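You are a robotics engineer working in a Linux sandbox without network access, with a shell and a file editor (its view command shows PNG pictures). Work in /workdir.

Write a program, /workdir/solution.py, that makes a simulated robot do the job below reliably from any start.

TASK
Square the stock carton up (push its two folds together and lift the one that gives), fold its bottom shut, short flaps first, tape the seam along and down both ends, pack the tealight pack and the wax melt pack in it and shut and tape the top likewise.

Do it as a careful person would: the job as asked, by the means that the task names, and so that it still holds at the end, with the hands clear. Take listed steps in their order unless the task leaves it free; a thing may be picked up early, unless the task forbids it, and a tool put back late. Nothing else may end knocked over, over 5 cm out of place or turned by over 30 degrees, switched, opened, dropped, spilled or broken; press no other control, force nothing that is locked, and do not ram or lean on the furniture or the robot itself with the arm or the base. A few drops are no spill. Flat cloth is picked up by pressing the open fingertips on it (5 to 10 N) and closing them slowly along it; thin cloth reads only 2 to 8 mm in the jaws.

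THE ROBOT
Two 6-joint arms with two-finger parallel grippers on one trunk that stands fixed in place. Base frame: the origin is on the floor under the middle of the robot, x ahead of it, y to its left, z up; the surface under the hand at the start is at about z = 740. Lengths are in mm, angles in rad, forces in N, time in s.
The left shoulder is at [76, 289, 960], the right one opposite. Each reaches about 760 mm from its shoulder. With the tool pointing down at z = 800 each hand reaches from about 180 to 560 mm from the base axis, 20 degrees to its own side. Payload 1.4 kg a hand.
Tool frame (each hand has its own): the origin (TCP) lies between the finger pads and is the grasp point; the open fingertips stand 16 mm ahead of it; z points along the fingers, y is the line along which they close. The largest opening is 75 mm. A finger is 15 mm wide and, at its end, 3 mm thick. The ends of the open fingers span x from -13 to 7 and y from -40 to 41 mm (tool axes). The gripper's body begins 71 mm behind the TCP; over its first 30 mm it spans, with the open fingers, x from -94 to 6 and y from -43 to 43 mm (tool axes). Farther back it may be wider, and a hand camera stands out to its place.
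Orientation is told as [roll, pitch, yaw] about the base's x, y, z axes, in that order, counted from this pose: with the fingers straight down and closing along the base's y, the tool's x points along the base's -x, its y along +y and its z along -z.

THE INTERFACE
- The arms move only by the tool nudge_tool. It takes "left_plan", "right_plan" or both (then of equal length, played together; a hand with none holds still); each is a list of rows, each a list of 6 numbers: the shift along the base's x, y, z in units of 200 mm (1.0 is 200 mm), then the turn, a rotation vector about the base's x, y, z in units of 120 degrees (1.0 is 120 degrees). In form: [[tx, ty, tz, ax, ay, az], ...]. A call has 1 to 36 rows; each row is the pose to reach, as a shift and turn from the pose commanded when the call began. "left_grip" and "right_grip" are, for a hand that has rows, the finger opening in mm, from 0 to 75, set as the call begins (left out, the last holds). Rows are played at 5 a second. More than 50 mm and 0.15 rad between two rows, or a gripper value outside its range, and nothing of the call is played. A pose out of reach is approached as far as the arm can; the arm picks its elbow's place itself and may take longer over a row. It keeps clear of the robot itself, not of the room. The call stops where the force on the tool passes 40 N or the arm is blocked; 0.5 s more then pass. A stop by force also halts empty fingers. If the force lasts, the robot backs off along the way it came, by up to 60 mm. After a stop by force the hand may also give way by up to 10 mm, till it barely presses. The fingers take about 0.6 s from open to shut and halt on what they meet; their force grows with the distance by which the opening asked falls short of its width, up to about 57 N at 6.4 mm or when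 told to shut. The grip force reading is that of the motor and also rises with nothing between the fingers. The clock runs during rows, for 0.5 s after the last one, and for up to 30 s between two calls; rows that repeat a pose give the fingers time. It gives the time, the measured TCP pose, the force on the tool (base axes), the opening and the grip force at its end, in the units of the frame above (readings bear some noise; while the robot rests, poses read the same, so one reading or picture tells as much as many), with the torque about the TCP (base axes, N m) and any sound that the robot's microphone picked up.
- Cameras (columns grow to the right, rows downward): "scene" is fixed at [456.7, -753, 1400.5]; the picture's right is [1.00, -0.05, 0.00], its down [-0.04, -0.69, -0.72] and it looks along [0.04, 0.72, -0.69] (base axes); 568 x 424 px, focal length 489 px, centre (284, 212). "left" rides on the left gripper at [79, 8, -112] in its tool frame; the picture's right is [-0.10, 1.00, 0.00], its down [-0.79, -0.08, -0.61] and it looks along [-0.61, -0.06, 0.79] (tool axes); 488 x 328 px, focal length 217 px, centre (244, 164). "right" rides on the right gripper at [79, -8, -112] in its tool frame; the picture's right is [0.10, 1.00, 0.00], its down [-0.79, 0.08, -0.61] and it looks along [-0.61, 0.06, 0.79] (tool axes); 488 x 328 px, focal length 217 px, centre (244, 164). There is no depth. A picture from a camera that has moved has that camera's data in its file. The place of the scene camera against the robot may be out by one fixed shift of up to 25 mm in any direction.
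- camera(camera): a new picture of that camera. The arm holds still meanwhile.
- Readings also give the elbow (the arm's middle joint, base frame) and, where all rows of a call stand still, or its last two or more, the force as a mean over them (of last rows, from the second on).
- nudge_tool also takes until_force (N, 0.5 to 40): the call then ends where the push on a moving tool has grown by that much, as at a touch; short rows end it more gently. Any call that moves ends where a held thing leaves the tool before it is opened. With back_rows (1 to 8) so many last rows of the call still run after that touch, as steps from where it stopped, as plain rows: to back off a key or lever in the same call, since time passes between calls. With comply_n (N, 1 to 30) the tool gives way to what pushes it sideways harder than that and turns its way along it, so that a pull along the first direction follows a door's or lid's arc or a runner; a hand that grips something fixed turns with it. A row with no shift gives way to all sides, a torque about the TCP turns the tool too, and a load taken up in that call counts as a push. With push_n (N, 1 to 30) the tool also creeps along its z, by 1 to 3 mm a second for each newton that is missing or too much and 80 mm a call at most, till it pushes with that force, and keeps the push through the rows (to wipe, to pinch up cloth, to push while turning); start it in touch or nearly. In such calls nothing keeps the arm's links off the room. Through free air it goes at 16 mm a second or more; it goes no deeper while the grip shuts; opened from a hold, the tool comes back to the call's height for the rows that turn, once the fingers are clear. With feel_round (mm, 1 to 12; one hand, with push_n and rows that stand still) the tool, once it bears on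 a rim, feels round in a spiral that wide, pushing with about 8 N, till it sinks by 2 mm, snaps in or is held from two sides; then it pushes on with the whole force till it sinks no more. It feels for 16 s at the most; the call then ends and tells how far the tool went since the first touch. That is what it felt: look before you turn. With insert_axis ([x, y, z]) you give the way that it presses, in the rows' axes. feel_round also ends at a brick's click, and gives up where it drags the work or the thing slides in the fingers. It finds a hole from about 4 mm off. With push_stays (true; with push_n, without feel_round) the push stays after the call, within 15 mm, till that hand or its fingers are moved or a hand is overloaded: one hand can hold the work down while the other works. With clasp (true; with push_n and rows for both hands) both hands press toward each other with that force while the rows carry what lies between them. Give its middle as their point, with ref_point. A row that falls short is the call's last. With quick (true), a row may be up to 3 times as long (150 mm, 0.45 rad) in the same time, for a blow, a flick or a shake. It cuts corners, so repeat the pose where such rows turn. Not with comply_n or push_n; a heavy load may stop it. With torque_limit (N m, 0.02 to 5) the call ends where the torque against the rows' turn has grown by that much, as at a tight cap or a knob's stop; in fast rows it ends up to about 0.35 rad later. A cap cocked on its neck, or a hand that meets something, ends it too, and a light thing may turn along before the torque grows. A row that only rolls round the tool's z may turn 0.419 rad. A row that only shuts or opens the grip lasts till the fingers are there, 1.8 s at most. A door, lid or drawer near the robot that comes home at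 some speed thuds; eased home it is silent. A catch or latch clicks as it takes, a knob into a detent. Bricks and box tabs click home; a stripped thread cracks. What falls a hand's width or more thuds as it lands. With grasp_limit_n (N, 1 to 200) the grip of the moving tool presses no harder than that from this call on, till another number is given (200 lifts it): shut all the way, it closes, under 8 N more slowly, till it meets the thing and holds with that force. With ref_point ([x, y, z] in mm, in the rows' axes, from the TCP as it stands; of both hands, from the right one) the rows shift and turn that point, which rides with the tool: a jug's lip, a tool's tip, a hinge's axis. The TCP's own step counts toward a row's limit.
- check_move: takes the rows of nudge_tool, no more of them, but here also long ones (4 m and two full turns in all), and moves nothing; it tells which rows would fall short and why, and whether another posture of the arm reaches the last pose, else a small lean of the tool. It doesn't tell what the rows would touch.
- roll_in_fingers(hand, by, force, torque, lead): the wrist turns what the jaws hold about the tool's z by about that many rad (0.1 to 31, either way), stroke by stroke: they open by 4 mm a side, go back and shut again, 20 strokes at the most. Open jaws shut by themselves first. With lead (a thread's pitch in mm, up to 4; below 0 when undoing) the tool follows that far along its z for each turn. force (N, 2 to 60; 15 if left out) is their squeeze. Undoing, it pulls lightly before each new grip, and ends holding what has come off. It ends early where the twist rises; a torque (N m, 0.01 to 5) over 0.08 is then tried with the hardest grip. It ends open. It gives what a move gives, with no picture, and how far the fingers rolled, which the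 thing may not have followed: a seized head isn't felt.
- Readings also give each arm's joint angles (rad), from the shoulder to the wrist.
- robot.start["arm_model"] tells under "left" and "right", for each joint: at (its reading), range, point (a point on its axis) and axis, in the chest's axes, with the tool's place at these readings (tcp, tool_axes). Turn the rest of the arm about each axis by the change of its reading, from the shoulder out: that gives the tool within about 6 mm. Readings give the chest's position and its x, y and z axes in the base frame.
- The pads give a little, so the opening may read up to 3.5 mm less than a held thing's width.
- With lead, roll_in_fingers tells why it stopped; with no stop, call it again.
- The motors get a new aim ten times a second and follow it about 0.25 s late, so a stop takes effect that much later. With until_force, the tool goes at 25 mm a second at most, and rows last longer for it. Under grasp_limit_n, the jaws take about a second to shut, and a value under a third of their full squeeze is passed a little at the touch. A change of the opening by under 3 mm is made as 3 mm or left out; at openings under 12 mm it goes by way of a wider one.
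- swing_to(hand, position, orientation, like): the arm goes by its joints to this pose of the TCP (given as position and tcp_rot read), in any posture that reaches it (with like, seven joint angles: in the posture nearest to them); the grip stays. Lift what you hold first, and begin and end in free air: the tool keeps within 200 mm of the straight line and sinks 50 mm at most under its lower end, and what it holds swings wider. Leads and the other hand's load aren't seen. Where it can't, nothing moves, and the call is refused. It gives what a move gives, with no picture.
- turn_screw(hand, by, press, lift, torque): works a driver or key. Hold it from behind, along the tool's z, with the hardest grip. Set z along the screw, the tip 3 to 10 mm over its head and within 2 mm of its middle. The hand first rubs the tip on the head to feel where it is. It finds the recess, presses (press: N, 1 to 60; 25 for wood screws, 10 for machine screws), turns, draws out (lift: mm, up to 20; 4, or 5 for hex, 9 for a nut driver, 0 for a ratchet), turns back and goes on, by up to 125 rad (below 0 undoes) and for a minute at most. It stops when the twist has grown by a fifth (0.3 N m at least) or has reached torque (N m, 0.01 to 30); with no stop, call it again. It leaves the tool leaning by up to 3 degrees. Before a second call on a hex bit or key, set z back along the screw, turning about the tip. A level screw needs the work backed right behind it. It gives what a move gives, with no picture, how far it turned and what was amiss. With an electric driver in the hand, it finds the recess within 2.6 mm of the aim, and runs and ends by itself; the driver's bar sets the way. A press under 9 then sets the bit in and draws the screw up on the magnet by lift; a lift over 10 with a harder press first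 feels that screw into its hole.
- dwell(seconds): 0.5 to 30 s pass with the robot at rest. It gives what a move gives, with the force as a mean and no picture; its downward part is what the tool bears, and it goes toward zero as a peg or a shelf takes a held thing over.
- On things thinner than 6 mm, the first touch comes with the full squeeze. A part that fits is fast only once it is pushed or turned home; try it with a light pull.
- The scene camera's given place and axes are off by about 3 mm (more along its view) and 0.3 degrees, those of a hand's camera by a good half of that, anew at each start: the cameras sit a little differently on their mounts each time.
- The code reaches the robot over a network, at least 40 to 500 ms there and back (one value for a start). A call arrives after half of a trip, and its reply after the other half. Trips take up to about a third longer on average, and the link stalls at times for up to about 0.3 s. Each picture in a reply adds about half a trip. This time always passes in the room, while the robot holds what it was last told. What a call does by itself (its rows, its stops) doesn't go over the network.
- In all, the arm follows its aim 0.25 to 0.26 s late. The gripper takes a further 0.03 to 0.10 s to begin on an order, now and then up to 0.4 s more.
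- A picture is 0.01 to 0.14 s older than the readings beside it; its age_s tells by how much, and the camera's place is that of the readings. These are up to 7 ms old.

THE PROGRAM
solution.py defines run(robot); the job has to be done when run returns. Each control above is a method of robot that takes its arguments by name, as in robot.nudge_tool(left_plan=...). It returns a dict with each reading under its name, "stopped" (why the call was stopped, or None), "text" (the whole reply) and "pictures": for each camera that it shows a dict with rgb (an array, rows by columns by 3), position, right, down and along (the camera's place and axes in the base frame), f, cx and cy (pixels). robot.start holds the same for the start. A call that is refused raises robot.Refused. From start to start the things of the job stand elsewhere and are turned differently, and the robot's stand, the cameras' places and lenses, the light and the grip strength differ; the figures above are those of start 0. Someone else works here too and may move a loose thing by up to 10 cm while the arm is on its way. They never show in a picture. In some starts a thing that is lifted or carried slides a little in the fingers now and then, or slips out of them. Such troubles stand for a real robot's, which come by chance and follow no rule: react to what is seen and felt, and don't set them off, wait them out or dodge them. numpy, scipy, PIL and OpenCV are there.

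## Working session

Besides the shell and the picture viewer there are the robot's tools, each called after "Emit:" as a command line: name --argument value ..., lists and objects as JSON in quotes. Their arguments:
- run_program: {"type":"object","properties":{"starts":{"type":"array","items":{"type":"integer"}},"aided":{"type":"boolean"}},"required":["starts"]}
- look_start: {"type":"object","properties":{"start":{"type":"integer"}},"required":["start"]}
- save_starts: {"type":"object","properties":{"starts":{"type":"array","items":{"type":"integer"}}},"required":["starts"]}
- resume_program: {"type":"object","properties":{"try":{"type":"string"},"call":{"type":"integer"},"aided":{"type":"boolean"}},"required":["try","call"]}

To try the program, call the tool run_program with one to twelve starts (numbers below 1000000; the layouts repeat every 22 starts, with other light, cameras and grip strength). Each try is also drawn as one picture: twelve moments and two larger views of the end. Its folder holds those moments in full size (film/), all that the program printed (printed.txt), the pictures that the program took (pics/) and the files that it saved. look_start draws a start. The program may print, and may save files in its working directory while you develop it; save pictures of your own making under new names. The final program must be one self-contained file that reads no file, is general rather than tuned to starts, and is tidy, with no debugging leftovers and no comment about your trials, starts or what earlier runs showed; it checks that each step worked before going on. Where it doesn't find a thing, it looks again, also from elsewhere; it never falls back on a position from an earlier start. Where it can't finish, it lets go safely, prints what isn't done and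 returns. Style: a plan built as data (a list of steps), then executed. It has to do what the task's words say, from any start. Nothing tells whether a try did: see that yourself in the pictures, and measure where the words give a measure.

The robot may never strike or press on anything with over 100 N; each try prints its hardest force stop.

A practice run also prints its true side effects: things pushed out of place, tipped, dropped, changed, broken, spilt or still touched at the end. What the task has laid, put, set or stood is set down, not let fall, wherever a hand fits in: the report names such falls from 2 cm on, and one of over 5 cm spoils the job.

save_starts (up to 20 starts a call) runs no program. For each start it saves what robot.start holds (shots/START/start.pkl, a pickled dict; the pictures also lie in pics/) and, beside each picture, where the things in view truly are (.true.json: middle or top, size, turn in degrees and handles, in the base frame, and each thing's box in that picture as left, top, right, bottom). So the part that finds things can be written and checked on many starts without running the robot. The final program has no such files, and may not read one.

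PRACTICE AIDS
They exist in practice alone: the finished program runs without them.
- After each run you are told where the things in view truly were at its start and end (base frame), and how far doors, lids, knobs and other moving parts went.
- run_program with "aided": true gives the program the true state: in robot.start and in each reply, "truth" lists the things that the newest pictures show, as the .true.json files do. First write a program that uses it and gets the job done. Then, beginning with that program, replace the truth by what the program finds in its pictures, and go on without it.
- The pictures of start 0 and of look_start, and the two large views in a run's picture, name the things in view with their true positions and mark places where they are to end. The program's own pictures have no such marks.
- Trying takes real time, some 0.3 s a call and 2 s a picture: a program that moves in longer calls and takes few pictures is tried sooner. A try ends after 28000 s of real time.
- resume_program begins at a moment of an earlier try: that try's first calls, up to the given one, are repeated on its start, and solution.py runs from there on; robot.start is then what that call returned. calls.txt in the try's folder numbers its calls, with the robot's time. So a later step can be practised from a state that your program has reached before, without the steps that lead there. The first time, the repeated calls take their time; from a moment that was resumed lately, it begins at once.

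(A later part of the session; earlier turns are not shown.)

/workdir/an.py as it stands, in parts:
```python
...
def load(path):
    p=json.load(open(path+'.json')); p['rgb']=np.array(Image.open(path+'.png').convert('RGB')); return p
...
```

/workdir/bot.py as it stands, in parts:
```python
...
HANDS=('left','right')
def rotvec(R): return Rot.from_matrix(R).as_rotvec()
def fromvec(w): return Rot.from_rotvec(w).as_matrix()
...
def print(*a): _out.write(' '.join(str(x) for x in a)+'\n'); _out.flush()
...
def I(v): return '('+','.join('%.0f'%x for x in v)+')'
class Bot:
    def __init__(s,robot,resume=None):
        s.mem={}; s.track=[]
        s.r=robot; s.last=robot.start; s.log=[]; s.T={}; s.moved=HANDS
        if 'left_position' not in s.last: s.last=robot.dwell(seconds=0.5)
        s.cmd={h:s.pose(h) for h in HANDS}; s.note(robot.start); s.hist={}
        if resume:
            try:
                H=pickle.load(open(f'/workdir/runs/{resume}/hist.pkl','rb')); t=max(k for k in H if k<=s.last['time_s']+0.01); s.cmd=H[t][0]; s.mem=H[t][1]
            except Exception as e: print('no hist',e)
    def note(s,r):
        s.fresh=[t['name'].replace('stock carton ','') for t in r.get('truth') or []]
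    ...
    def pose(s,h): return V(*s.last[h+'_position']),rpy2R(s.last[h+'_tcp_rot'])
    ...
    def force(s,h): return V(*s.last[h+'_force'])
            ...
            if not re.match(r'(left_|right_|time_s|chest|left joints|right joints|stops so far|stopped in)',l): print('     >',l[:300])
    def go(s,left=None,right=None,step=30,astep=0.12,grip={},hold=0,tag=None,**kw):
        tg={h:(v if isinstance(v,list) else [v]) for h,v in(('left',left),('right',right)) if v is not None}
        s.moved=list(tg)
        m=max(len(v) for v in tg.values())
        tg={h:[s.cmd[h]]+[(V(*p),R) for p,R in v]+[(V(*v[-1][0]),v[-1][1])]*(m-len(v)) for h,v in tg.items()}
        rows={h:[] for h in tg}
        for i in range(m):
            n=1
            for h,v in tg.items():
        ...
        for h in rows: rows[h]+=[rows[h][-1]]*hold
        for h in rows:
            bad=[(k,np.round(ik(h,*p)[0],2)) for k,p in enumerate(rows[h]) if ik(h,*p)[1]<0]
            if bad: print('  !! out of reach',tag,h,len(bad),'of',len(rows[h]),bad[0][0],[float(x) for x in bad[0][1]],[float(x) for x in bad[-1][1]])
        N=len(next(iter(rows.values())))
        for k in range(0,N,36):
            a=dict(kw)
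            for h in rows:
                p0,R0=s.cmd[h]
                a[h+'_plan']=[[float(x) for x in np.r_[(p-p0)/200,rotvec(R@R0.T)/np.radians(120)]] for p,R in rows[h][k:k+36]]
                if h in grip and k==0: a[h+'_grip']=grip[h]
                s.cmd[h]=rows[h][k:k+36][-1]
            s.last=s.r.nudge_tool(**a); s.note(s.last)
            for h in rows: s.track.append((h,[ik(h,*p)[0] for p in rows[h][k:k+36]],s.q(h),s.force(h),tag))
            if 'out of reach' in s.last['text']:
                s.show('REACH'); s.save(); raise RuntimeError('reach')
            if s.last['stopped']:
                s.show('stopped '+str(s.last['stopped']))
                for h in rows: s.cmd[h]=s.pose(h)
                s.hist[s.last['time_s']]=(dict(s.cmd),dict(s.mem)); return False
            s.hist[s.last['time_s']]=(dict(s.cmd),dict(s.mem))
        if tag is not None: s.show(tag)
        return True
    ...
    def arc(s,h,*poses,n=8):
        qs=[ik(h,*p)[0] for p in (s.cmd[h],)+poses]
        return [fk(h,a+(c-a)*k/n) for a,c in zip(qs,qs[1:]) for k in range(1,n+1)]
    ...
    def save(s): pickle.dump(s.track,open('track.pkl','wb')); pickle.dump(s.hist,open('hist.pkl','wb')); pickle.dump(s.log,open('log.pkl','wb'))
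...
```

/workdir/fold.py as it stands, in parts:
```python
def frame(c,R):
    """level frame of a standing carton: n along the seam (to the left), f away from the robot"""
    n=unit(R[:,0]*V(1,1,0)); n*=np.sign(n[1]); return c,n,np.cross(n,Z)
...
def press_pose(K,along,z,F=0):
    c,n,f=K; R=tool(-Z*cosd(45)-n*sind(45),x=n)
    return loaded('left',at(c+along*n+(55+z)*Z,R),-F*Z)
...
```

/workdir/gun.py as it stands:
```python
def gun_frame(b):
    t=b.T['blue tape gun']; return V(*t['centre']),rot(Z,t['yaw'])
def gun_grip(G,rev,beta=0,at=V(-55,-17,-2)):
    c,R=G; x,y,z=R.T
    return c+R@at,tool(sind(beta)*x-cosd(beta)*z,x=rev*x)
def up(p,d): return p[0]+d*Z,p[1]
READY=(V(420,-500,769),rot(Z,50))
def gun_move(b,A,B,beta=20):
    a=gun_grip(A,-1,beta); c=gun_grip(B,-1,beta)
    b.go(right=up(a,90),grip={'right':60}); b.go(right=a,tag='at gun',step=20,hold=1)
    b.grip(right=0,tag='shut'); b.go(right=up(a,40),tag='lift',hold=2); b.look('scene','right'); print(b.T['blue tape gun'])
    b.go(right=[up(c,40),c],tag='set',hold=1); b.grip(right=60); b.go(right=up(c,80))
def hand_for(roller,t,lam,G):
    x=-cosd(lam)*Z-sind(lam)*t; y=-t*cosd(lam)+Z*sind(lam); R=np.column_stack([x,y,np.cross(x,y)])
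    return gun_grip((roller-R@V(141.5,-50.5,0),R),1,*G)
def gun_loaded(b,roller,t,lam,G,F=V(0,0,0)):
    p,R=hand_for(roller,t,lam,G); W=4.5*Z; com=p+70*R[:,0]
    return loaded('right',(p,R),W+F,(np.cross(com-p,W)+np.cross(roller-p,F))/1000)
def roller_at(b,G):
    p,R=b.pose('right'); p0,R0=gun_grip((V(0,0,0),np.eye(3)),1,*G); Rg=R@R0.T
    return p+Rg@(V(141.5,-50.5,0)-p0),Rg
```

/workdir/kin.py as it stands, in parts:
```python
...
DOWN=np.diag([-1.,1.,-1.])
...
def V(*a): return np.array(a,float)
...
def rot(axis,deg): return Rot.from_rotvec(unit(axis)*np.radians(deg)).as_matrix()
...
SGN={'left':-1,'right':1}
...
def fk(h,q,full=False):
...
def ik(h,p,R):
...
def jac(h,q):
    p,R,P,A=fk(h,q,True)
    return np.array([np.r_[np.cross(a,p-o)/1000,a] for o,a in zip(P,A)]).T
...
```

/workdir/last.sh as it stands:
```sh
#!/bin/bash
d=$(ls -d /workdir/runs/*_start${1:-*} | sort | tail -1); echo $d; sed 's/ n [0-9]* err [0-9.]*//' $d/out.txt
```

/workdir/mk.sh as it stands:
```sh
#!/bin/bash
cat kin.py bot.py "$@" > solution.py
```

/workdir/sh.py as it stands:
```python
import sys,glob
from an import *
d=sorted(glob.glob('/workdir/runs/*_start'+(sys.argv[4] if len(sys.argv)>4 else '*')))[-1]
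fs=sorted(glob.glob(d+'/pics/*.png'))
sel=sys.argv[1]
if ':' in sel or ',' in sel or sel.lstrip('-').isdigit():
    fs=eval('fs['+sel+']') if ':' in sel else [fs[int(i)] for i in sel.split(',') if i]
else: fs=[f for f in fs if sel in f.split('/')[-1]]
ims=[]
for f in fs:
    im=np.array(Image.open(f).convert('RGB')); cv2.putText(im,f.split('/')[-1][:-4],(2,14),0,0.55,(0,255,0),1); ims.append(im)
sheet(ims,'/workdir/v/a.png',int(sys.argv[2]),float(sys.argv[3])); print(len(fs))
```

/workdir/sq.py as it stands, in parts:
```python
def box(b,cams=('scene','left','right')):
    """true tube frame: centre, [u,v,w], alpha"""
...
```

```bash
cd /workdir && cat runs/036_start9/out.txt | cut -c1-220; python3 -c "
import pickle,numpy as np
np.set_printoptions(precision=3,suppress=True,linewidth=200)
for r in ('035','036'):
  T=pickle.load(open(f'runs/{r}_start9/track.pkl','rb'))
  for h,rows,q,F,tag in T:
    d=rows[-1]-rows[max(0,len(rows)-4)] if len(rows)>1 else rows[-1]*0
    print(r,h[0],len(rows),'e',q-rows[-1],'dq',np.sign(np.round(d,3)).astype(int),np.round(F),tag)
"
```

```text
  box (465,-85,870) u (-3,-100,0) v (-0,-0,-100) a 88.0 n 10 err 1.5 bb=87 fb=90 lb=90 rb=95
  to (-135,-50,0) at (-134,3,-43) -0 W (2,1,-2) [-0.1 -0.4 -0.3] F (-2,-5,-4) 
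  to (-135,-50,0) at (-134,3,-45) -0 W (2,1,-3) [-0.3 -0.4 -0.4] F (-2,-1,-4) 
  to (-125,-50,0) at (-126,2,-45) -1 W (5,3,-3) [-0.1 -2.  -1.9] F (-5,-3,-5) 
  to (-125,-50,0) at (-167,-2,-56) 5 W (5,-10,-0) [-1.9  2.1  2. ] F (-3,-3,-5) 
  to (-167,-38,0) at (-117,-24,-44) -5 W (5,-5,3) [-0.1 -2.  -2. ] F (-8,-2,-6) 
  to (-107,12,3) at (-196,-99,-87) 20 W (-8,-12,-8) [-2.  -1.6  2. ] F (-3,-4,-6) 
  to (-97,12,5) at (-221,-104,-78) 38 W (-12,-6,-8) [-2.   0.6  1.1] F (-3,-2,-5) 
  to (-87,12,7) at (-201,-65,-53) 28 W (-3,-12,-8) [-2.  -1.5  1.4] F (-4,-2,-6) 
  to (-67,12,11) at (-162,-84,-67) 37 W (-12,-9,-8) [-2.   0.7  2. ] F (-3,-2,-8) 
  to (-47,12,12) at (-159,-72,-55) 37 W (-7,-8,-8) [-2.  -0.4  1.7] F (-2,-3,-4) 
  to (-27,12,12) at (-150,-68,-48) 40 W (1,-3,-8) [-2.  -1.   0.1] F (-8,-4,-5) 
  to (-7,12,12) at (-125,-47,-34) 34 W (10,-7,-8) [-2.  -1.2  0.1] F (-15,-3,-5) 
  box (468,-82,870) u (-1,-100,0) v (-0,-0,-100) a 87.9 n 10 err 1.6 bb=87 fb=90 lb=90 rb=95
[left off] t=198.7 | L (471,147,1020) e(0,-0,-6) F(0,-0,0) w45
  box (476,7,870) u (10,-99,0) v (-0,-0,-100) a 87.6 n 10 err 1.6 bb=50 fb=54 lb=89 rb=95
035 r 6 e [ 0.013 -0.026 -0.016  0.026  0.01   0.   ] dq [ 0  1  1 -1  0  0] [-0.  0.  2.] None
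035 r 2 e [ 0.014 -0.031 -0.006  0.02   0.02   0.004] dq [0 0 0 0 0 0] [-0.  0.  2.] None
035 r 4 e [ 0.012 -0.025 -0.006  0.024  0.02   0.004] dq [0 0 0 0 0 0] [-0.  0.  1.] shut
035 r 3 e [ 0.006  0.019  0.01  -0.     0.05   0.007] dq [ 1 -1 -1  1  1  0] [-3.  2. -7.] lift
035 r 24 e [-0.002  0.03  -0.     0.104  0.012  0.012] dq [ 1 -1  1 -1 -1 -1] [ 4. -2. -1.] ready
035 l 8 e [ 0.004  0.022 -0.014  0.013  0.006  0.001] dq [ 0 -1  1 -1  0  0] [ 8. -4.  3.] None
035 l 9 e [ 0.002 -0.037 -0.032 -0.042 -0.043  0.001] dq [ 0  1  1 -1  1  1] [ 6. -2.  8.] None
035 l 12 e [-0.002 -0.11  -0.071 -0.095 -0.115 -0.001] dq [ 0  1  1 -1  1  1] [ 0.  0. 19.] held
035 r 3 e [-0.003  0.01  -0.006  0.113 -0.013  0.007] dq [ 1  1  1 -1  1  0] [-1. -1. -1.] None
035 r 2 e [-0.003  0.013 -0.001  0.106 -0.009  0.006] dq [0 0 0 0 0 0] [-0. -1. -1.] None
035 r 9 e [-0.024  0.011  0.036  0.121  0.062 -0.089] dq [ 1  1 -1 -1  1  1] [-5. -7. -6.] touch
035 r 7 e [-0.023  0.036  0.032  0.112  0.063 -0.091] dq [ 0 -1 -1  1  0  0] [ 0. -5. -7.] up
035 r 14 e [-0.017  0.005  0.027  0.062  0.011 -0.02 ] dq [ 1  1 -1  1  1 -1] [-7. -7. -8.] corner
035 r 7 e [-0.039  0.004  0.033  0.101  0.074 -0.091] dq [ 1  1 -1 -1  1 -1] [ 1. -7. -3.] along
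036 r 3 e [-0.005  0.013  0.022  0.102 -0.013  0.   ] dq [ 1  1 -1 -1  1  1] [-5. -2. -4.] None
036 r 1 e [-0.006  0.013  0.019  0.097 -0.013  0.001] dq [0 0 0 0 0 0] [-1. -2. -4.] None
036 r 2 e [-0.013  0.011  0.019  0.108  0.032 -0.051] dq [ 1  1  0 -1 -1  1] [-3. -5. -5.] None
036 r 4 e [-0.006  0.007  0.02   0.081 -0.015  0.007] dq [ 1  1 -1  1  1 -1] [-3. -3. -5.] None
036 r 8 e [-0.038  0.026  0.029  0.136  0.182 -0.225] dq [-1  1 -1 -1 -1  1] [-2. -8. -6.] None
036 r 12 e [-0.007 -0.     0.029  0.045 -0.033  0.016] dq [ 1  1 -1  1  1 -1] [-4. -3. -6.] None
036 r 5 e [-0.015  0.002  0.026  0.04  -0.031  0.029] dq [ 1  1 -1  1 -1 -1] [-2. -3. -5.] None
036 r 6 e [-0.008  0.003  0.031  0.06  -0.038  0.012] dq [ 1  1 -1 -1  1  1] [-2. -4. -6.] None
036 r 9 e [-0.015 -0.004  0.023  0.043 -0.017  0.019] dq [ 1  1 -1  1 -1 -1] [-2. -3. -8.] None
036 r 3 e [-0.009  0.     0.026  0.054 -0.046  0.025] dq [ 1  1 -1 -1  1 -1] [-3. -2. -4.] None
036 r 4 e [-0.022 -0.003  0.026  0.08   0.016 -0.018] dq [ 1  1 -1 -1  0  1] [-4. -8. -5.] None
036 r 7 e [-0.05   0.003  0.043  0.167  0.122 -0.148] dq [ 1  1 -1 -1  1  1] [ -4. -14.  -5.] None
036 l 10 e [ 0.005  0.     0.02  -0.016  0.012  0.006] dq [-1  1 -1  1 -1 -1] [ 0. -0.  0.] left off
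```

```bash
cd /workdir && cat > e5.py <<'E'
def run(robot):
    b=Bot(robot); rng=np.random.default_rng(1)
    for k in range(40):
        tg={}
        for h in HANDS:
            while 1:
                p=V(rng.uniform(380,600),-SGN[h]*rng.uniform(170,330),rng.uniform(880,1100))
                R=rot(Z,rng.uniform(-40,40))@rot(X,SGN[h]*rng.uniform(-10,50))@rot(Y,-rng.uniform(5,60))@DOWN
                if k%2: p=b.cmd[h][0]+rng.normal(size=3)*25; R=fromvec(rng.normal(size=3)*0.08)@b.cmd[h][1]
                if ik(h,p,R)[1]>0.15 and abs(p[1])>150 and p[2]>860 and p[0]>370: break
            tg[h]=b.arc(h,(p,R),n=3)
        b.go(**tg,step=45 if k%4<2 else 12,astep=0.14)
    b.save()
E
./mk.sh e5.py && python3 dry.py 3
```

```text
dry ok
```

Emit:
run_program --starts '[9,31,4]'

```text
start 9: the program ran to its end; ended at 85 s after 40 calls; force stops 0; side effects: none; picture: runs/037_start9/film.png
truly, at the start (base frame, mm): stock carton middle [473.0, -70.0, 742.0], turned -90.0 degrees; tealight pack middle [422.0, 255.0, 760.0], turned 95.0 degrees; stock carton inside top [428.0, -70.0, 823.0], turned -90.0 degrees; wax melt pack middle [617.0, 223.0, 758.0], turned -167.0 degrees; blue tape gun middle [502.0, -491.0, 769.0], turned 10.0 degrees; stock carton back bottom flap middle [382.0, -230.0, 751.0], turned to 0.0 degrees (shut 90.0, open 0.0); stock carton back wall middle [473.0, -230.0, 751.0], turned to 178.0 degrees (shut 90.0, open 0.0); stock carton back top flap middle [564.0, -230.0, 751.0], turned to 0.0 degrees (shut 90.0, open 0.0)
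truly, at the end (base frame, mm): stock carton middle [473.0, -70.0, 742.0], turned -90.0 degrees; tealight pack middle [422.0, 255.0, 760.0], turned 95.0 degrees; stock carton inside top [428.0, -70.0, 823.0], turned -90.0 degrees; wax melt pack middle [617.0, 223.0, 758.0], turned -167.0 degrees; stock carton back bottom flap middle [382.0, -230.0, 751.0], turned to 0.0 degrees (shut 90.0, open 0.0); stock carton right wall middle [473.0, -260.0, 745.0], turned to 2.0 degrees (shut 90.0, open 0.0); stock carton back wall middle [473.0, -230.0, 751.0], turned to 178.0 degrees (shut 90.0, open 0.0); stock carton back top flap middle [564.0, -230.0, 751.0], turned to 0.0 degrees (shut 90.0, open 0.0); blue tape gun middle [502.0, -491.0, 769.0], turned 10.0 degrees; stock carton front bottom flap middle [382.0, -70.0, 742.0], turned to 0.0 degrees (shut 90.0, open 0.0); stock carton left bottom flap middle [386.0, -40.0, 748.0], turned to 0.0 degrees (shut 90.0, open 0.0); stock carton left wall middle [473.0, -40.0, 748.0], turned to 2.0 degrees (shut 90.0, open 0.0); stock carton left top flap middle [560.0, -40.0, 748.0], turned to 0.0 degrees (shut 90.0, open 0.0); stock carton front top flap middle [564.0, -70.0, 742.0], turned to 0.0 degrees (shut 90.0, open 0.0); stock ledger middle [888.0, 450.0, 748.0], turned -81.0 degrees
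truly, parts that move: stock carton back bottom flap turns from 90 (shut) to 0 (open) degrees: 0 at the start, 0 to 0 on the way, 0 at the end; stock carton back wall turns from 90 (shut) to 0 (open) degrees: 178 at the start, 178 to 178 on the way, 178 at the end; stock carton back top flap turns from 90 (shut) to 0 (open) degrees: 0 at the start, 0 to 0 on the way, 0 at the end; stock carton front top flap turns from 90 (shut) to 0 (open) degrees: 0 at the start, 0 to 0 on the way, 0 at the end; stock carton left top flap turns from 90 (shut) to 0 (open) degrees: 0 at the start, 0 to 0 on the way, 0 at the end; stock carton left wall turns from 90 (shut) to 0 (open) degrees: 2 at the start, 2 to 2 on the way, 2 at the end; stock carton front bottom flap turns from 90 (shut) to 0 (open) degrees: 0 at the start, 0 to 0 on the way, 0 at the end; stock carton left bottom flap turns from 90 (shut) to 0 (open) degrees: 0 at the start, 0 to 0 on the way, 0 at the end

start 31: the program ran to its end; ended at 93 s after 40 calls; force stops 0; side effects: none; picture: runs/037_start31/film.png
truly, at the start (base frame, mm): stock carton middle [473.0, -70.0, 742.0], turned -90.0 degrees; tealight pack middle [422.0, 255.0, 760.0], turned 95.0 degrees; stock carton inside top [428.0, -70.0, 823.0], turned -90.0 degrees; wax melt pack middle [617.0, 223.0, 758.0], turned -167.0 degrees; blue tape gun middle [502.0, -491.0, 769.0], turned 10.0 degrees; stock carton right bottom flap middle [386.0, -260.0, 745.0], turned to -0.0 degrees (shut 90.0, open 0.0); stock carton back bottom flap middle [382.0, -230.0, 751.0], turned to 0.0 degrees (shut 90.0, open 0.0); stock carton right wall middle [473.0, -260.0, 745.0], turned to 2.0 degrees (shut 90.0, open 0.0);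 stock carton back wall middle [473.0, -230.0, 751.0], turned to 178.0 degrees (shut 90.0, open 0.0); stock carton back top flap middle [564.0, -230.0, 751.0], turned to 0.0 degrees (shut 90.0, open 0.0)
truly, at the end (base frame, mm): stock carton middle [473.0, -70.0, 742.0], turned -90.0 degrees; tealight pack middle [422.0, 255.0, 760.0], turned 95.0 degrees; stock carton inside top [428.0, -70.0, 823.0], turned -90.0 degrees; wax melt pack middle [617.0, 223.0, 758.0], turned -167.0 degrees; stock carton back bottom flap middle [382.0, -230.0, 751.0], turned to 0.0 degrees (shut 90.0, open 0.0); stock carton right wall middle [473.0, -260.0, 745.0], turned to 2.0 degrees (shut 90.0, open 0.0); stock carton back wall middle [473.0, -230.0, 751.0], turned to 178.0 degrees (shut 90.0, open 0.0); stock carton back top flap middle [564.0, -230.0, 751.0], turned to 0.0 degrees (shut 90.0, open 0.0); blue tape gun middle [502.0, -491.0, 769.0], turned 10.0 degrees; stock carton front bottom flap middle [382.0, -70.0, 742.0], turned to 0.0 degrees (shut 90.0, open 0.0); stock carton left bottom flap middle [386.0, -40.0, 748.0], turned to 0.0 degrees (shut 90.0, open 0.0); stock carton left wall middle [473.0, -40.0, 748.0], turned to 2.0 degrees (shut 90.0, open 0.0); stock carton left top flap middle [560.0, -40.0, 748.0], turned to 0.0 degrees (shut 90.0, open 0.0); stock carton front top flap middle [564.0, -70.0, 742.0], turned to 0.0 degrees (shut 90.0, open 0.0); stock ledger middle [888.0, 450.0, 748.0], turned -81.0 degrees
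truly, parts that move: stock carton right bottom flap turns from 90 (shut) to 0 (open) degrees: -0 at the start, -0 to -0 on the way, -0 at the end; stock carton back bottom flap turns from 90 (shut) to 0 (open) degrees: 0 at the start, 0 to 0 on the way, 0 at the end; stock carton right wall turns from 90 (shut) to 0 (open) degrees: 2 at the start, 2 to 2 on the way, 2 at the end; stock carton back wall turns from 90 (shut) to 0 (open) degrees: 178 at the start, 178 to 178 on the way, 178 at the end; stock carton back top flap turns from 90 (shut) to 0 (open) degrees: 0 at the start, 0 to 0 on the way, 0 at the end; stock carton front top flap turns from 90 (shut) to 0 (open) degrees: 0 at the start, 0 to 0 on the way, 0 at the end; stock carton left top flap turns from 90 (shut) to 0 (open) degrees: 0 at the start, 0 to 0 on the way, 0 at the end; stock carton left wall turns from 90 (shut) to 0 (open) degrees: 2 at the start, 2 to 2 on the way, 2 at the end

start 4: the program ran to its end; ended at 82 s after 40 calls; force stops 0; side effects: none; picture: runs/037_start4/film.png
truly, at the start (base frame, mm): stock carton middle [501.0, -134.0, 742.0], turned -87.0 degrees; tealight pack middle [589.0, 176.0, 760.0], turned -163.0 degrees; stock carton inside top [457.0, -137.0, 823.0], turned -87.0 degrees; wax melt pack middle [741.0, 151.0, 758.0], turned 85.0 degrees; stock carton back bottom flap middle [419.0, -299.0, 751.0], turned to 0.0 degrees (shut 90.0, open 0.0); stock carton back wall middle [510.0, -294.0, 751.0], turned to 178.0 degrees (shut 90.0, open 0.0)
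truly, at the end (base frame, mm): stock carton middle [501.0, -134.0, 742.0], turned -87.0 degrees; tealight pack middle [589.0, 176.0, 760.0], turned -163.0 degrees; stock carton inside top [457.0, -137.0, 823.0], turned -87.0 degrees; wax melt pack middle [741.0, 151.0, 758.0], turned 85.0 degrees; stock carton back bottom flap middle [419.0, -299.0, 751.0], turned to 0.0 degrees (shut 90.0, open 0.0); stock carton back wall middle [510.0, -294.0, 751.0], turned to 178.0 degrees (shut 90.0, open 0.0); stock carton front bottom flap middle [410.0, -140.0, 742.0], turned to 0.0 degrees (shut 90.0, open 0.0); stock carton left bottom flap middle [412.0, -109.0, 748.0], turned to 0.0 degrees (shut 90.0, open 0.0); stock carton back top flap middle [601.0, -289.0, 751.0], turned to 0.0 degrees (shut 90.0, open 0.0); stock carton left wall middle [499.0, -104.0, 748.0], turned to 2.0 degrees (shut 90.0, open 0.0); stock carton front top flap middle [592.0, -129.0, 742.0], turned to 0.0 degrees (shut 90.0, open 0.0); stock carton left top flap middle [587.0, -99.0, 748.0], turned to 0.0 degrees (shut 90.0, open 0.0); blue tape gun middle [602.0, -491.0, 769.0], turned 10.0 degrees
truly, parts that move: stock carton back bottom flap turns from 90 (shut) to 0 (open) degrees: 0 at the start, 0 to 0 on the way, 0 at the end; stock carton back wall turns from 90 (shut) to 0 (open) degrees: 178 at the start, 178 to 178 on the way, 178 at the end; stock carton back top flap turns from 90 (shut) to 0 (open) degrees: 0 at the start, 0 to 0 on the way, 0 at the end; stock carton front top flap turns from 90 (shut) to 0 (open) degrees: 0 at the start, 0 to 0 on the way, 0 at the end; stock carton left top flap turns from 90 (shut) to 0 (open) degrees: 0 at the start, 0 to 0 on the way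, 0 at the end; stock carton left wall turns from 90 (shut) to 0 (open) degrees: 2 at the start, 2 to 2 on the way, 2 at the end; stock carton front bottom flap turns from 90 (shut) to 0 (open) degrees: 0 at the start, 0 to 0 on the way, 0 at the end; stock carton left bottom flap turns from 90 (shut) to 0 (open) degrees: 0 at the start, 0 to 0 on the way, 0 at the end
```

```bash
cd /workdir && cat > fr.py <<'E'
import pickle,sys
from kin import *
import matplotlib
E
python3 -c "import matplotlib" 2>&1; cat > fr.py <<'E'
import pickle,sys
from kin import *
np.set_printoptions(precision=1,suppress=True,linewidth=200)
for st in (9,31,4):
  T=pickle.load(open(f'runs/037_start{st}/track.pkl','rb'))
  for h in ('left','right'):
    D=[t for t in T if t[0]==h]
    E=[];S=[];Q=[];FA=[]
    for a,b in zip(D,D[1:]):
        rows=np.array(b[1]); d=rows[-1]-a[1][-1]; E.append(b[2]-rows[-1]); S.append(d); Q.append(rows[-1]); FA.append(len(rows))
    E,S,Q=np.array(E),np.array(S),np.array(Q)
    o=''
    for j in range(6):
        ok=np.abs(S[:,j])>0.07; s=np.sign(S[ok,j]); e=E[ok,j]
        A=np.c_[-s,np.ones(len(s))]; x=np.linalg.lstsq(A,e,rcond=None)[0]
        o+=' | f %4.1f b %5.1f sd %.1f'%(x[0]*1e3,x[1]*1e3,np.std(e-A@x)*1e3)
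    print(st,h[0],o)
    if st==9 and h=='right':
        for e,s,q in zip(E,S,Q): print(e*1e3,np.round(s*1e3),np.round(q*10))
E
python3 fr.py
```

```text
Traceback (most recent call last):
  File "<string>", line 1, in <module>
    import matplotlib
ModuleNotFoundError: No module named 'matplotlib'
9 l  | f  5.0 b  -0.2 sd 1.8 | f 11.3 b  -2.0 sd 3.9 | f 11.7 b   5.4 sd 6.7 | f  9.2 b  -2.8 sd 6.2 | f  7.5 b   0.3 sd 3.1 | f  5.9 b   0.0 sd 2.8
9 r  | f  4.9 b   0.4 sd 2.7 | f 12.7 b  -3.8 sd 3.4 | f 11.7 b   6.1 sd 4.2 | f  9.8 b  -1.1 sd 5.4 | f  9.3 b   2.1 sd 2.8 | f  6.3 b  -0.6 sd 2.8
[  1.9 -12.5  13.   -6.2  -4.1   0.3] [ 119.  148. -189.  210.   53.   43.] [ 2.  4. 15.  6. 16. 10.]
[ 7.2 13.2 -6.7 -0.7 11.3  4.3] [ -87. -296.  102.    4. -256. -632.] [ 1.  1. 16.  6. 14.  3.]
[ -5.6  -9.   17.   -9.  -11.3   6.9] [  46.   24. -150.  182.   49. -132.] [ 1.  2. 14.  8. 14.  2.]
[ -2.9 -13.1  14.5  -9.2  -7.1  -7. ] [ 114.  429. -282.  274.  472.  716.] [ 3.  6. 11. 10. 19.  9.]
[ -6.8 -12.2  -7.6 -11.3 -12.8 -11.1] [35. 43. 22. 79. 62. 23.] [ 3.  6. 11. 11. 20.  9.]
[3.8 8.2 0.9 4.2 9.5 5. ] [ -225.  -105.   296.  -716.  -662. -1261.] [ 1.  5. 14.  4. 13. -3.]
[ -3.9 -20.2  21.8 -10.2  -4.8   6. ] [  48.   69. -174.  185.  157.  -13.] [ 1.  6. 13.  6. 15. -3.]
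[ 5.6  4.   0.3  1.9 11.5 -2.3] [-183. -362.  741. -259.  -74.  462.] [-1.  2. 20.  3. 14.  1.]
[  0.2  11.8  -7.1   9.  -12.9   4.8] [  3. -43.  73. -67.  87. -33.] [-1.  2. 21.  3. 15.  1.]
[-5.4  7.1 -9.4 11.3 -5.3 -4.8] [ 331. -482.  567. -525.  119.  279.] [ 3. -3. 27. -3. 16.  4.]
[ -7.5   4.8  -6.7   1.3 -12.9  -9.9] [ 79.   0.  20.   6. 118.  74.] [ 3. -3. 27. -2. 17.  4.]
[  6.2 -21.5  25.2 -15.    8.7   5.8] [ -250.   724. -1276.  1512.  -453.  -836.] [ 1.  4. 14. 13. 13. -4.]
[ 6.4 -4.6 -3.8  3.   7.7  3.8] [ -24.  -11.   83.  -51.  -14. -146.] [ 1.  4. 15. 12. 12. -5.]
[-2.9 11.6 -4.8  5.2 -8.3 -8. ] [  75. -196.  441. -421.  621. 1247.] [ 1.  2. 19.  8. 19.  7.]
[ -3.5  14.1 -10.4   3.7  -8.6  -5.6] [  25. -106.   67.   -3.   19.   70.] [ 2.  1. 20.  8. 19.  8.]
[  3.9 -14.4  10.5  -2.1   9.1   1. ] [-237.  274. -704.  297. -794. -503.] [-1.  4. 13. 11. 11.  3.]
[ 5.5  7.7 11.  -2.4 13.4  7.1] [-28. -24. -57.  56. -78. -65.] [-1.  4. 12. 11. 10.  2.]
[ 2.5  6.8 -1.7  3.7 -8.1 -5. ] [ -20. -247.  762. -657.  274.  104.] [-1.  1. 20.  5. 13.  3.]
[ 3.4  5.3  9.2 -1.3 10.2  8.6] [-38.   0. -53.  57. -85. -92.] [-2.  1. 19.  5. 12.  2.]
[  3.2 -11.6   8.8  12.4   9.2  -6.5] [-101.  249.  -29. -581. -365.   66.] [-3.  4. 19. -0.  8.  3.]
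[ -5.1 -22.1  22.5  -9.   -5.2   2.4] [  22.  163. -226.  154.   12. -154.] [-2.  5. 17.  1.  9.  1.]
[-3.  11.8 -7.4 -0.1 -5.9  9.1] [  24. -536.  537.  -39.  113. -128.] [-2.  0. 22.  1. 10.  0.]
[  8.2   6.7 -10.8  13.1  13.1   6. ] [-196.  -13.  137.  -25. -155. -248.] [-4. -0. 24.  0.  8. -2.]
[ -9.9   5.2  -5.8   9.5  -8.8 -11.1] [ 652. -129.  252. -254.  800. 1268.] [ 3. -1. 26. -2. 16. 10.]
[  1.    9.9  13.5 -13.6  17.6  11.5] [   6. -158. -107.  283. -132.  -65.] [ 3. -3. 25.  1. 15. 10.]
[ -1.7 -19.1  21.5  -7.8  -4.    5.1] [   59.   428. -1092.  1241.   324.  -193.] [ 3.  1. 14. 13. 18.  8.]
[ 1.7  5.6 -3.9  3.  -9.2  0.7] [-111. -224.  254. -216.   50. -153.] [ 2. -1. 17. 11. 19.  6.]
[ 6.5  0.1 -9.3 10.6 11.4  1.3] [ -242.    -9.   663. -1262.  -312.   -44.] [-0. -1. 23. -2. 15.  6.]
[  2.4 -11.7  -8.9  15.4   4.3   1.9] [ -89.   24.  211. -280.  -16.  -54.] [-1. -1. 25. -4. 15.  5.]
[ -5.  -15.   15.9  -8.6   6.6  -9.7] [  54.  380. -403.  207.  -39.  213.] [-1.  3. 21. -2. 15.  7.]
[  7.3 -10.7  12.5  10.1  -6.2   6.8] [-71.  52. -20. -78.  39. -28.] [-1.  4. 21. -3. 15.  7.]
[  9.8  13.1 -10.6   9.6  13.3  -3.2] [ -49. -167.  480. -508. -130.  167.] [-2.  2. 26. -8. 14.  9.]
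[  7.3 -15.7 -13.7  23.5  -1.2   5.4] [ -17.   41.   40. -130.  206. -102.] [-2.  2. 26. -9. 16.  8.]
[ -3.6 -18.9  25.7 -18.7  13.    9.1] [  75.  317. -776.  713. -365. -457.] [-1.  5. 19. -2. 12.  3.]
[ -3.1 -14.4  23.7 -23.3  -5.2  -2.2] [ 50.  25. -36.  85.  81.  12.] [-1.  6. 18. -1. 13.  3.]
[-10.1   8.3  20.  -13.2  -8.9  -7.7] [  38. -220. -241. 1182.  100.   87.] [-0.  4. 16. 10. 14.  4.]
[ 8.8  5.1 -1.5  3.8 15.  10.1] [ -85.  -83.  215. -111.  -35. -102.] [-1.  3. 18.  9. 14.  3.]
[-5.4  9.1 -4.7  6.1  9.3  4.4] [ 164. -201.  153. -110.  -51. -865.] [ 0.  1. 19.  8. 13. -6.]
[ 4.5  8.2 11.2 -5.   8.4  8.5] [-125.  -25.  -91.  136.  -73. -201.] [-1.  0. 19.  9. 13. -8.]
31 l  | f  5.2 b   0.8 sd 2.8 | f 13.1 b   0.7 sd 4.8 | f 13.2 b   3.2 sd 6.6 | f  8.0 b  -0.2 sd 4.3 | f  8.1 b   1.3 sd 3.2 | f  5.2 b  -0.6 sd 2.3
31 r  | f  5.1 b   1.3 sd 2.4 | f 12.3 b  -3.0 sd 3.5 | f 13.1 b   4.7 sd 5.6 | f 10.9 b  -1.4 sd 5.8 | f 10.7 b   0.1 sd 2.0 | f  7.0 b   0.9 sd 2.6
4 l  | f  3.7 b   1.2 sd 3.4 | f 12.1 b   0.8 sd 3.7 | f 10.6 b   0.1 sd 6.7 | f  8.7 b   1.0 sd 4.1 | f  7.0 b   1.2 sd 3.6 | f  7.0 b  -0.2 sd 3.7
4 r  | f  4.4 b  -0.2 sd 3.0 | f 12.2 b  -1.4 sd 4.6 | f 12.8 b   4.8 sd 4.4 | f 10.9 b  -0.4 sd 4.3 | f  9.0 b   0.3 sd 2.3 | f  8.3 b   1.4 sd 3.2
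```

```bash
cd /workdir && cat > fr.py <<'E'
import pickle,sys
from kin import *
np.set_printoptions(precision=1,suppress=True,linewidth=200)
E=[];S=[];G=[];H=[];Q=[]
for st in (9,31,4):
  T=pickle.load(open(f'runs/037_start{st}/track.pkl','rb'))
  for h in ('left','right'):
    D=[t for t in T if t[0]==h]
    for a,b in zip(D,D[1:]):
        rows=np.array(b[1]); d=rows[-1]-a[1][-1]; E.append(b[2]-rows[-1]); S.append(d); q=rows[-1]
        p,R,P,A=fk(h,q,True); m=p-90*R[:,2]-30*R[:,0]
        g=np.array([np.cross(a_,m-o)[2] for o,a_ in zip(P,A)])/1000; G.append(g); H.append(h); Q.append(q)
E,S,G=np.array(E),np.array(S),np.array(G)
pred=np.zeros_like(E); p0=np.zeros_like(E)
for j in range(6):
    ok=np.abs(S[:,j])>0.05; s=np.sign(S[:,j]); e=E[:,j]; g=G[:,j]
    A=np.c_[-s,-s*abs(g),g]; x=np.linalg.lstsq(A[ok],e[ok],rcond=None)[0]; pred[:,j]=A@x
    print(j,x*1e3,'sd %.1f'%(np.std((e-A@x)[ok])*1e3),'g',np.round([g.min(),g.max()],2)*100)
ok=(np.abs(S)>0.04).all(1)
for nm,r in(('raw',E),('fit',E-pred)):
    d=np.array([jac(h,q)[:3]@x*1e3 for h,q,x in zip(H,Q,r)])[ok]; print(nm,d.std(0),np.abs(d).max(0),d.mean(0))
E
python3 fr.py
```

```text
0 [4.7 0.  0. ] sd 2.7 g [-0. -0.]
1 [ 1.  29.7  1.3] sd 4.1 g [-52. -26.]
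2 [  7.9  12.6 -12.4] sd 6.1 g [-36. -23.]
3 [ 6.4 45.8 13.5] sd 5.0 g [-14.   1.]
4 [  8.1   7.2 -54.7] sd 3.1 g [-5.  3.]
5 [  6.8 -19.3  58.2] sd 3.2 g [-0.  1.]
raw [1.7 1.8 3.2] [ 4.3  5.1 10.5] [-0.  -0.2 -1.2]
fit [0.8 1.  0.9] [2.3 2.8 2.6] [ 0.  -0.1  0.1]
```

```bash
cd /workdir && python3 - <<'E'
s=open('bot.py').read()
s=s.replace("""        if resume:
            try:
                H=pickle.load(open(f'/workdir/runs/{resume}/hist.pkl','rb')); t=max(k for k in H if k<=s.last['time_s']+0.01); s.cmd=H[t][0]; s.mem=H[t][1]
            except Exception as e: print('no hist',e)
""","""        s.sent=dict(s.cmd); s.slip={h:np.zeros(6) for h in HANDS}
        if resume:
            try:
                H=pickle.load(open(f'/workdir/runs/{resume}/hist.pkl','rb')); t=max(k for k in H if k<=s.last['time_s']+0.01); s.cmd=H[t][0]; s.mem=H[t][1]; s.sent=dict(s.cmd)
                if len(H[t])>2: s.sent,s.slip=H[t][2:]
            except Exception as e: print('no hist',e)
    def keep(s): s.hist[s.last['time_s']]=(dict(s.cmd),dict(s.mem),dict(s.sent),dict(s.slip))
    def ff(s,h,a,c):
        q,m=ik(h,*c)
        if m<0.03: return c
        s.slip[h]=np.clip(s.slip[h]+(q-ik(h,*a)[0])/0.012,-1,1)
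        p,R,P,A=fk(h,q,True); g=np.array([np.cross(x,p-90*R[:,2]-o)[2] for o,x in zip(P,A)])/1000
        return fk(h,q+(s.slip[h]*(V(4.7,1,7.9,6.4,8.1,6.8)+V(0,30,12.6,46,7,0)*abs(g))+V(0,-1.3,12.4,-13.5,0,0)*g)/1000)
""")
s=s.replace("""                p0,R0=s.cmd[h]
                a[h+'_plan']=[[float(x) for x in np.r_[(p-p0)/200,rotvec(R@R0.T)/np.radians(120)]] for p,R in rows[h][k:k+36]]
""","""                p0,R0=s.sent[h]; out=[s.ff(h,u,v) for u,v in zip([s.cmd[h]]+rows[h][k:k+36],rows[h][k:k+36])]; s.sent[h]=out[-1]
                a[h+'_plan']=[[float(x) for x in np.r_[(p-p0)/200,rotvec(R@R0.T)/np.radians(120)]] for p,R in out]
""")
s=s.replace("""                for h in rows: s.cmd[h]=s.pose(h)
                s.hist[s.last['time_s']]=(dict(s.cmd),dict(s.mem)); return False
            s.hist[s.last['time_s']]=(dict(s.cmd),dict(s.mem))
""","""                for h in rows: s.cmd[h]=s.sent[h]=s.pose(h)
                s.keep(); return False
            s.keep()
""")
s=s.replace("step=30,astep=0.12","step=30,astep=0.11")
open('bot.py','w').write(s)
E
cat > tape.py <<'E'
class Roller:
    """steers the gun's roller along the carton"""
    def __init__(s,b,K,G): s.b,s.K,s.G=b,K,G; s.o=K[0]+55*Z; s.A=np.column_stack([K[1],K[2],Z]); s.off=V(0,0,0)
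    def now(s):
        r,Rg=roller_at(s.b,s.G); x=Rg[:,0]; return s.A.T@(r-s.o),np.degrees(np.arctan2(-x@s.K[1],-x[2]))
    def go(s,*pts,free=(0,1,0),step=10):
        """pts: (along,z,lean,F along,F up)"""
        b=s.b; n=s.K[1]
        b.go(right=[gun_loaded(b,s.o+s.A@(V(a,0,z)+s.off),n,lam,s.G,s.A@V(Fa,0,Fz)) for a,z,lam,Fa,Fz in pts],step=step,astep=0.08)
        x,l=s.now(); a,z,lam=pts[-1][:3]; s.off+=0.8*np.clip(V(a,0,z)-x,-12,12)*free
        heard=' '.join(re.findall(r'heard: (.*)',b.last['text']))
        print(f'  to {pts[-1]} at',I(x),'%.0f'%l,'off',I(s.off),'F',I(s.A.T@b.force('right')),heard)
        return x
E
cat > e4.py <<'E'
def run(robot):
    b=Bot(robot,'035_start9')
    K=frame(*box(b)[:2]); c,n,f=K
    G=(0,V(-55,-17,-7)); T=Roller(b,K,G)
    for k in range(2): x=T.go((-140,-50,0,0,0),free=(1,1,1))
    x=T.go((-125.5,-50,0,0,0),(-125.5,-50,0,5,0))
    for z in (-35,-20,-8): x=T.go((-125.5,z,0,4,3),free=(0,1,1))
    x=T.go((-125,4,0,3,3),free=(0,1,1))
    for k in range(4):
        x=T.go((-120,13,0,3,3),free=(0,1,1))
        if x[0]>-116: break
    x=T.go((-108,13,3,3,1))
    for al in (-95,-70,-45,-20): x=T.go((al,12,np.interp(al,[-110,-60],[3,12]),3,-7),free=(1,1,0))
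    box(b,['scene','left'])
    b.go(left=[press_pose(K,70,0,5),press_pose(K,85,25),press_pose(K,220,90)],tag='left off'); box(b,['scene','left'])
    b.save()
E
./mk.sh sq.py fold.py gun.py tape.py e4.py
```

```text
(no output)
```

Emit:
resume_program --try "035_start9" --call 123 --aided true

```text
start 9: the program ran to its end; ended at 195 s after 21 calls; force stops 0; side effects: wk tape gun is still touched; picture: runs/038_start9/film.png
truly, at the start (base frame, mm): stock carton middle [473.0, -70.0, 742.0], turned -90.0 degrees; tealight pack middle [422.0, 255.0, 760.0], turned 95.0 degrees; stock carton inside top [428.0, -70.0, 823.0], turned -90.0 degrees; wax melt pack middle [617.0, 223.0, 758.0], turned -167.0 degrees; blue tape gun middle [502.0, -491.0, 769.0], turned 10.0 degrees; stock carton back bottom flap middle [382.0, -230.0, 751.0], turned to 0.0 degrees (shut 90.0, open 0.0); stock carton back wall middle [473.0, -230.0, 751.0], turned to 178.0 degrees (shut 90.0, open 0.0); stock carton back top flap middle [564.0, -230.0, 751.0], turned to 0.0 degrees (shut 90.0, open 0.0)
truly, at the end (base frame, mm): stock carton middle [386.0, -80.0, 871.0], turned -92.0 degrees; stock carton inside top [468.0, -82.0, 916.0], turned -92.0 degrees; wax melt pack middle [617.0, 223.0, 758.0], turned -167.0 degrees; blue tape gun middle [446.0, -126.0, 1078.0], turned 1.0 degrees; stock carton left bottom flap middle [469.0, -13.0, 918.0], turned to 90.2 degrees (shut 90.0, open 0.0); stock carton left wall middle [471.0, 27.0, 871.0], turned to 88.1 degrees (shut 90.0, open 0.0); stock carton front bottom flap middle [427.0, -81.0, 922.0], turned to 90.3 degrees (shut 90.0, open 0.0); stock carton back bottom flap middle [509.0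, -88.0, 924.0], turned to 87.2 degrees (shut 90.0, open 0.0); stock carton right bottom flap middle [467.0, -156.0, 915.0], turned to 94.8 degrees (shut 90.0, open 0.0); stock carton left top flap middle [471.0, 26.0, 784.0], turned to 1.2 degrees (shut 90.0, open 0.0); stock carton right wall middle [465.0, -196.0, 871.0], turned to 88.1 degrees (shut 90.0, open 0.0); stock carton back wall middle [550.0, -89.0, 871.0], turned to 91.9 degrees (shut 90.0, open 0.0); stock carton front top flap middle [385.0, -80.0, 780.0], turned to -1.5 degrees (shut 90.0, open 0.0); stock carton back top flap middle [546.0, -89.0, 780.0], turned to 5.0 degrees (shut 90.0, open 0.0); stock carton right top flap middle [465.0, -196.0, 784.0], turned to -0.0 degrees (shut 90.0, open 0.0)
truly, parts that move: stock carton back bottom flap turns from 90 (shut) to 0 (open) degrees: 0 at the start, 0 to 87.2 on the way, 87.2 at the end; stock carton back wall turns from 90 (shut) to 0 (open) degrees: 178 at the start, 91.9 to 178 on the way, 91.9 at the end; stock carton back top flap turns from 90 (shut) to 0 (open) degrees: 0 at the start, 0 to 5 on the way, 5 at the end; stock carton left bottom flap turns from 90 (shut) to 0 (open) degrees: 90.1 at the start, 90.1 to 90.2 on the way, 90.2 at the end; stock carton left wall turns from 90 (shut) to 0 (open) degrees: 88 at the start, 88 to 88.1 on the way, 88.1 at the end; stock carton front bottom flap turns from 90 (shut) to 0 (open) degrees: 90.3 at the start, 90.3 to 90.3 on the way, 90.3 at the end; stock carton right bottom flap turns from 90 (shut) to 0 (open) degrees: 94.8 at the start, 94.8 to 94.8 on the way, 94.8 at the end; stock carton front top flap turns from 90 (shut) to 0 (open) degrees: 0.5 at the start, -1.5 to 0.5 on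 the way, -1.5 at the end
```

```bash
cd /workdir && ./last.sh; python3 sh.py '-4:' 2 1.2
```

```text
/workdir/runs/038_start9
  box (465,-85,870) u (-3,-100,0) v (-0,-0,-100) a 88.0 bb=87 fb=90 lb=90 rb=95
  to (-140, -50, 0, 0, 0) at (-138,9,-38) -0 off (-2,-7,-10) F (-2,-4,-8) 
  to (-140, -50, 0, 0, 0) at (-139,1,-50) -0 off (-3,-8,-9) F (1,5,-3) 
  to (-125.5, -50, 0, 5, 0) at (-124,1,-48) -1 off (-3,-9,-9) F (-7,-3,-4) rip
  to (-125.5, -35, 0, 4, 3) at (-125,18,-6) -2 off (-3,-19,-19) F (-6,-0,-8) rip
  to (-125.5, -20, 0, 4, 3) at (-117,15,13) -3 off (-3,-28,-28) F (-4,1,-5) rip
  to (-125.5, -8, 0, 4, 3) at (-82,2,22) -8 off (-3,-30,-38) F (1,4,-3) 
  to (-125, 4, 0, 3, 3) at (-87,-4,16) -7 off (-3,-27,-48) F (-1,3,-5) 
  to (-120, 13, 0, 3, 3) at (-82,-0,15) -7 off (-3,-27,-50) F (-2,-4,-9) 
  to (-108, 13, 3, 3, 1) at (-67,-1,14) -5 off (-3,-26,-50) F (-4,-7,-4) rip
  to (-95, 12, np.float64(5.699999999999999), 3, -7) at (-53,-0,10) -3 off (-13,-26,-50) F (-4,-4,6) rip
  to (-70, 12, np.float64(10.2), 3, -7) at (-28,0,12) 0 off (-22,-26,-50) F (-4,-5,5) rip
  to (-45, 12, np.float64(12.0), 3, -7) at (-11,0,11) 1 off (-32,-26,-50) F (-6,-4,3) rip
  to (-20, 12, np.float64(12.0), 3, -7) at (7,-0,11) 1 off (-41,-26,-50) F (-5,-4,4) rip
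  box (468,-85,870) u (-3,-100,0) v (-0,-0,-100) a 88.1 bb=87 fb=90 lb=90 rb=95
[left off] t=195.1 | L (471,146,1023) e(0,-1,-3) F(-10,-0,-6) w45
  box (468,-85,870) u (-3,-100,0) v (-0,-0,-100) a 88.1 bb=87 bt=5 fb=90 lb=90 rb=95
4
```

View /workdir/v/a.png

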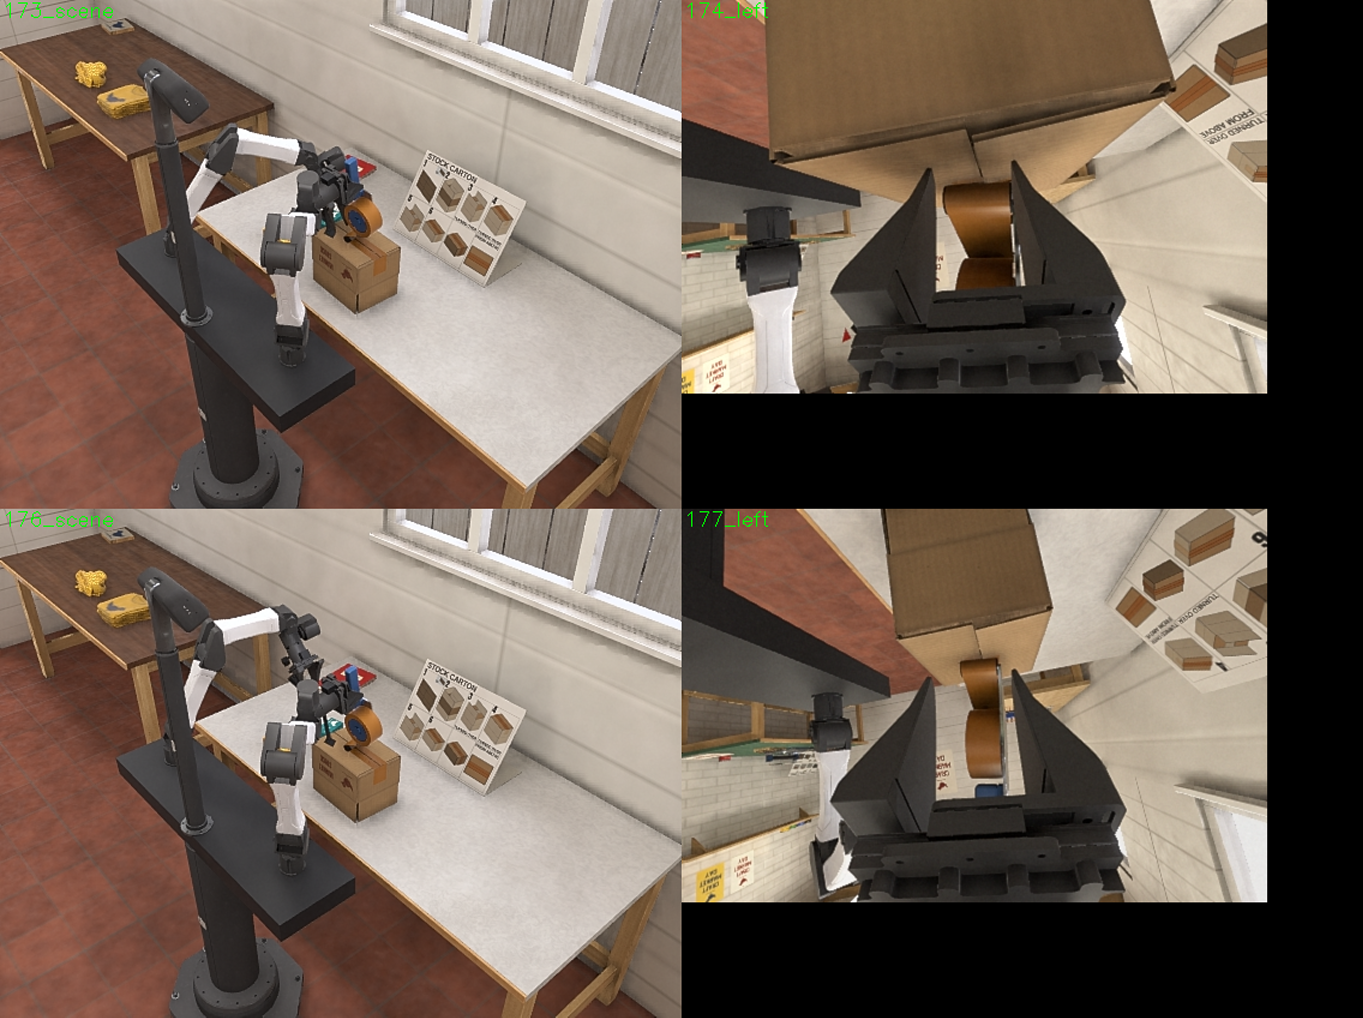

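```bash
cd /workdir && sed -i 's/W=4.5\*Z/W=3.9*Z/' gun.py && cat > e4.py <<'E'
def run(robot):
    b=Bot(robot,'035_start9')
    K=frame(*box(b)[:2]); c,n,f=K
    G=(0,V(-55,-17,-7)); T=Roller(b,K,G)
    for k in range(2): x=T.go((-140,-50,0,0,0),free=(1,1,1))
    x=T.go((-125.5,-50,0,0,0),(-125.5,-50,0,4,0))
    for z in (-30,-10): x=T.go((-125.5,z,0,3,0),free=(0,1,1))
    x=T.go((-125,2,0,2,0),free=(0,1,1))
    for k in range(4):
        x=T.go((-118,12,0,1,0),free=(0,1,1))
        if x[0]>-119: break
    x=T.go((-108,12,3,0,-2))
    for al in (-90,-55,-15): x=T.go((al,12,int(np.interp(al,[-110,90],[3,55])),0,-6),free=(1,1,0))
    b.go(left=[press_pose(K,70,0,5),press_pose(K,85,25),press_pose(K,250,30)],tag='left off'); b.go(left=(V(400,330,1000),b.cmd['left'][1]))
    for al in (25,65,95): x=T.go((al,12,int(np.interp(al,[-110,90],[3,55])),0,-6),free=(1,1,0))
    x=T.go((110,12,55,0,-3),free=(1,1,0)); box(b,['scene'])
    x=T.go((122,8.5,55,-1,-1))
    x=T.go((125.5,0,55,-1.5,0),free=(0,1,1))
    for z in (-25,-50): x=T.go((125.5,z,55,-1.5,0),free=(0,1,1))
    box(b,['scene','left'])
    for l in (45,35,25,15): x=T.go((125.5,-50,l,-1,0),free=(0,1,1))
    box(b,['scene','left'])
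    x=T.go((170,-50,15,0,0)); box(b,['scene','left'])
    b.save()
E
./mk.sh sq.py fold.py gun.py tape.py e4.py
```

```text
(no output)
```

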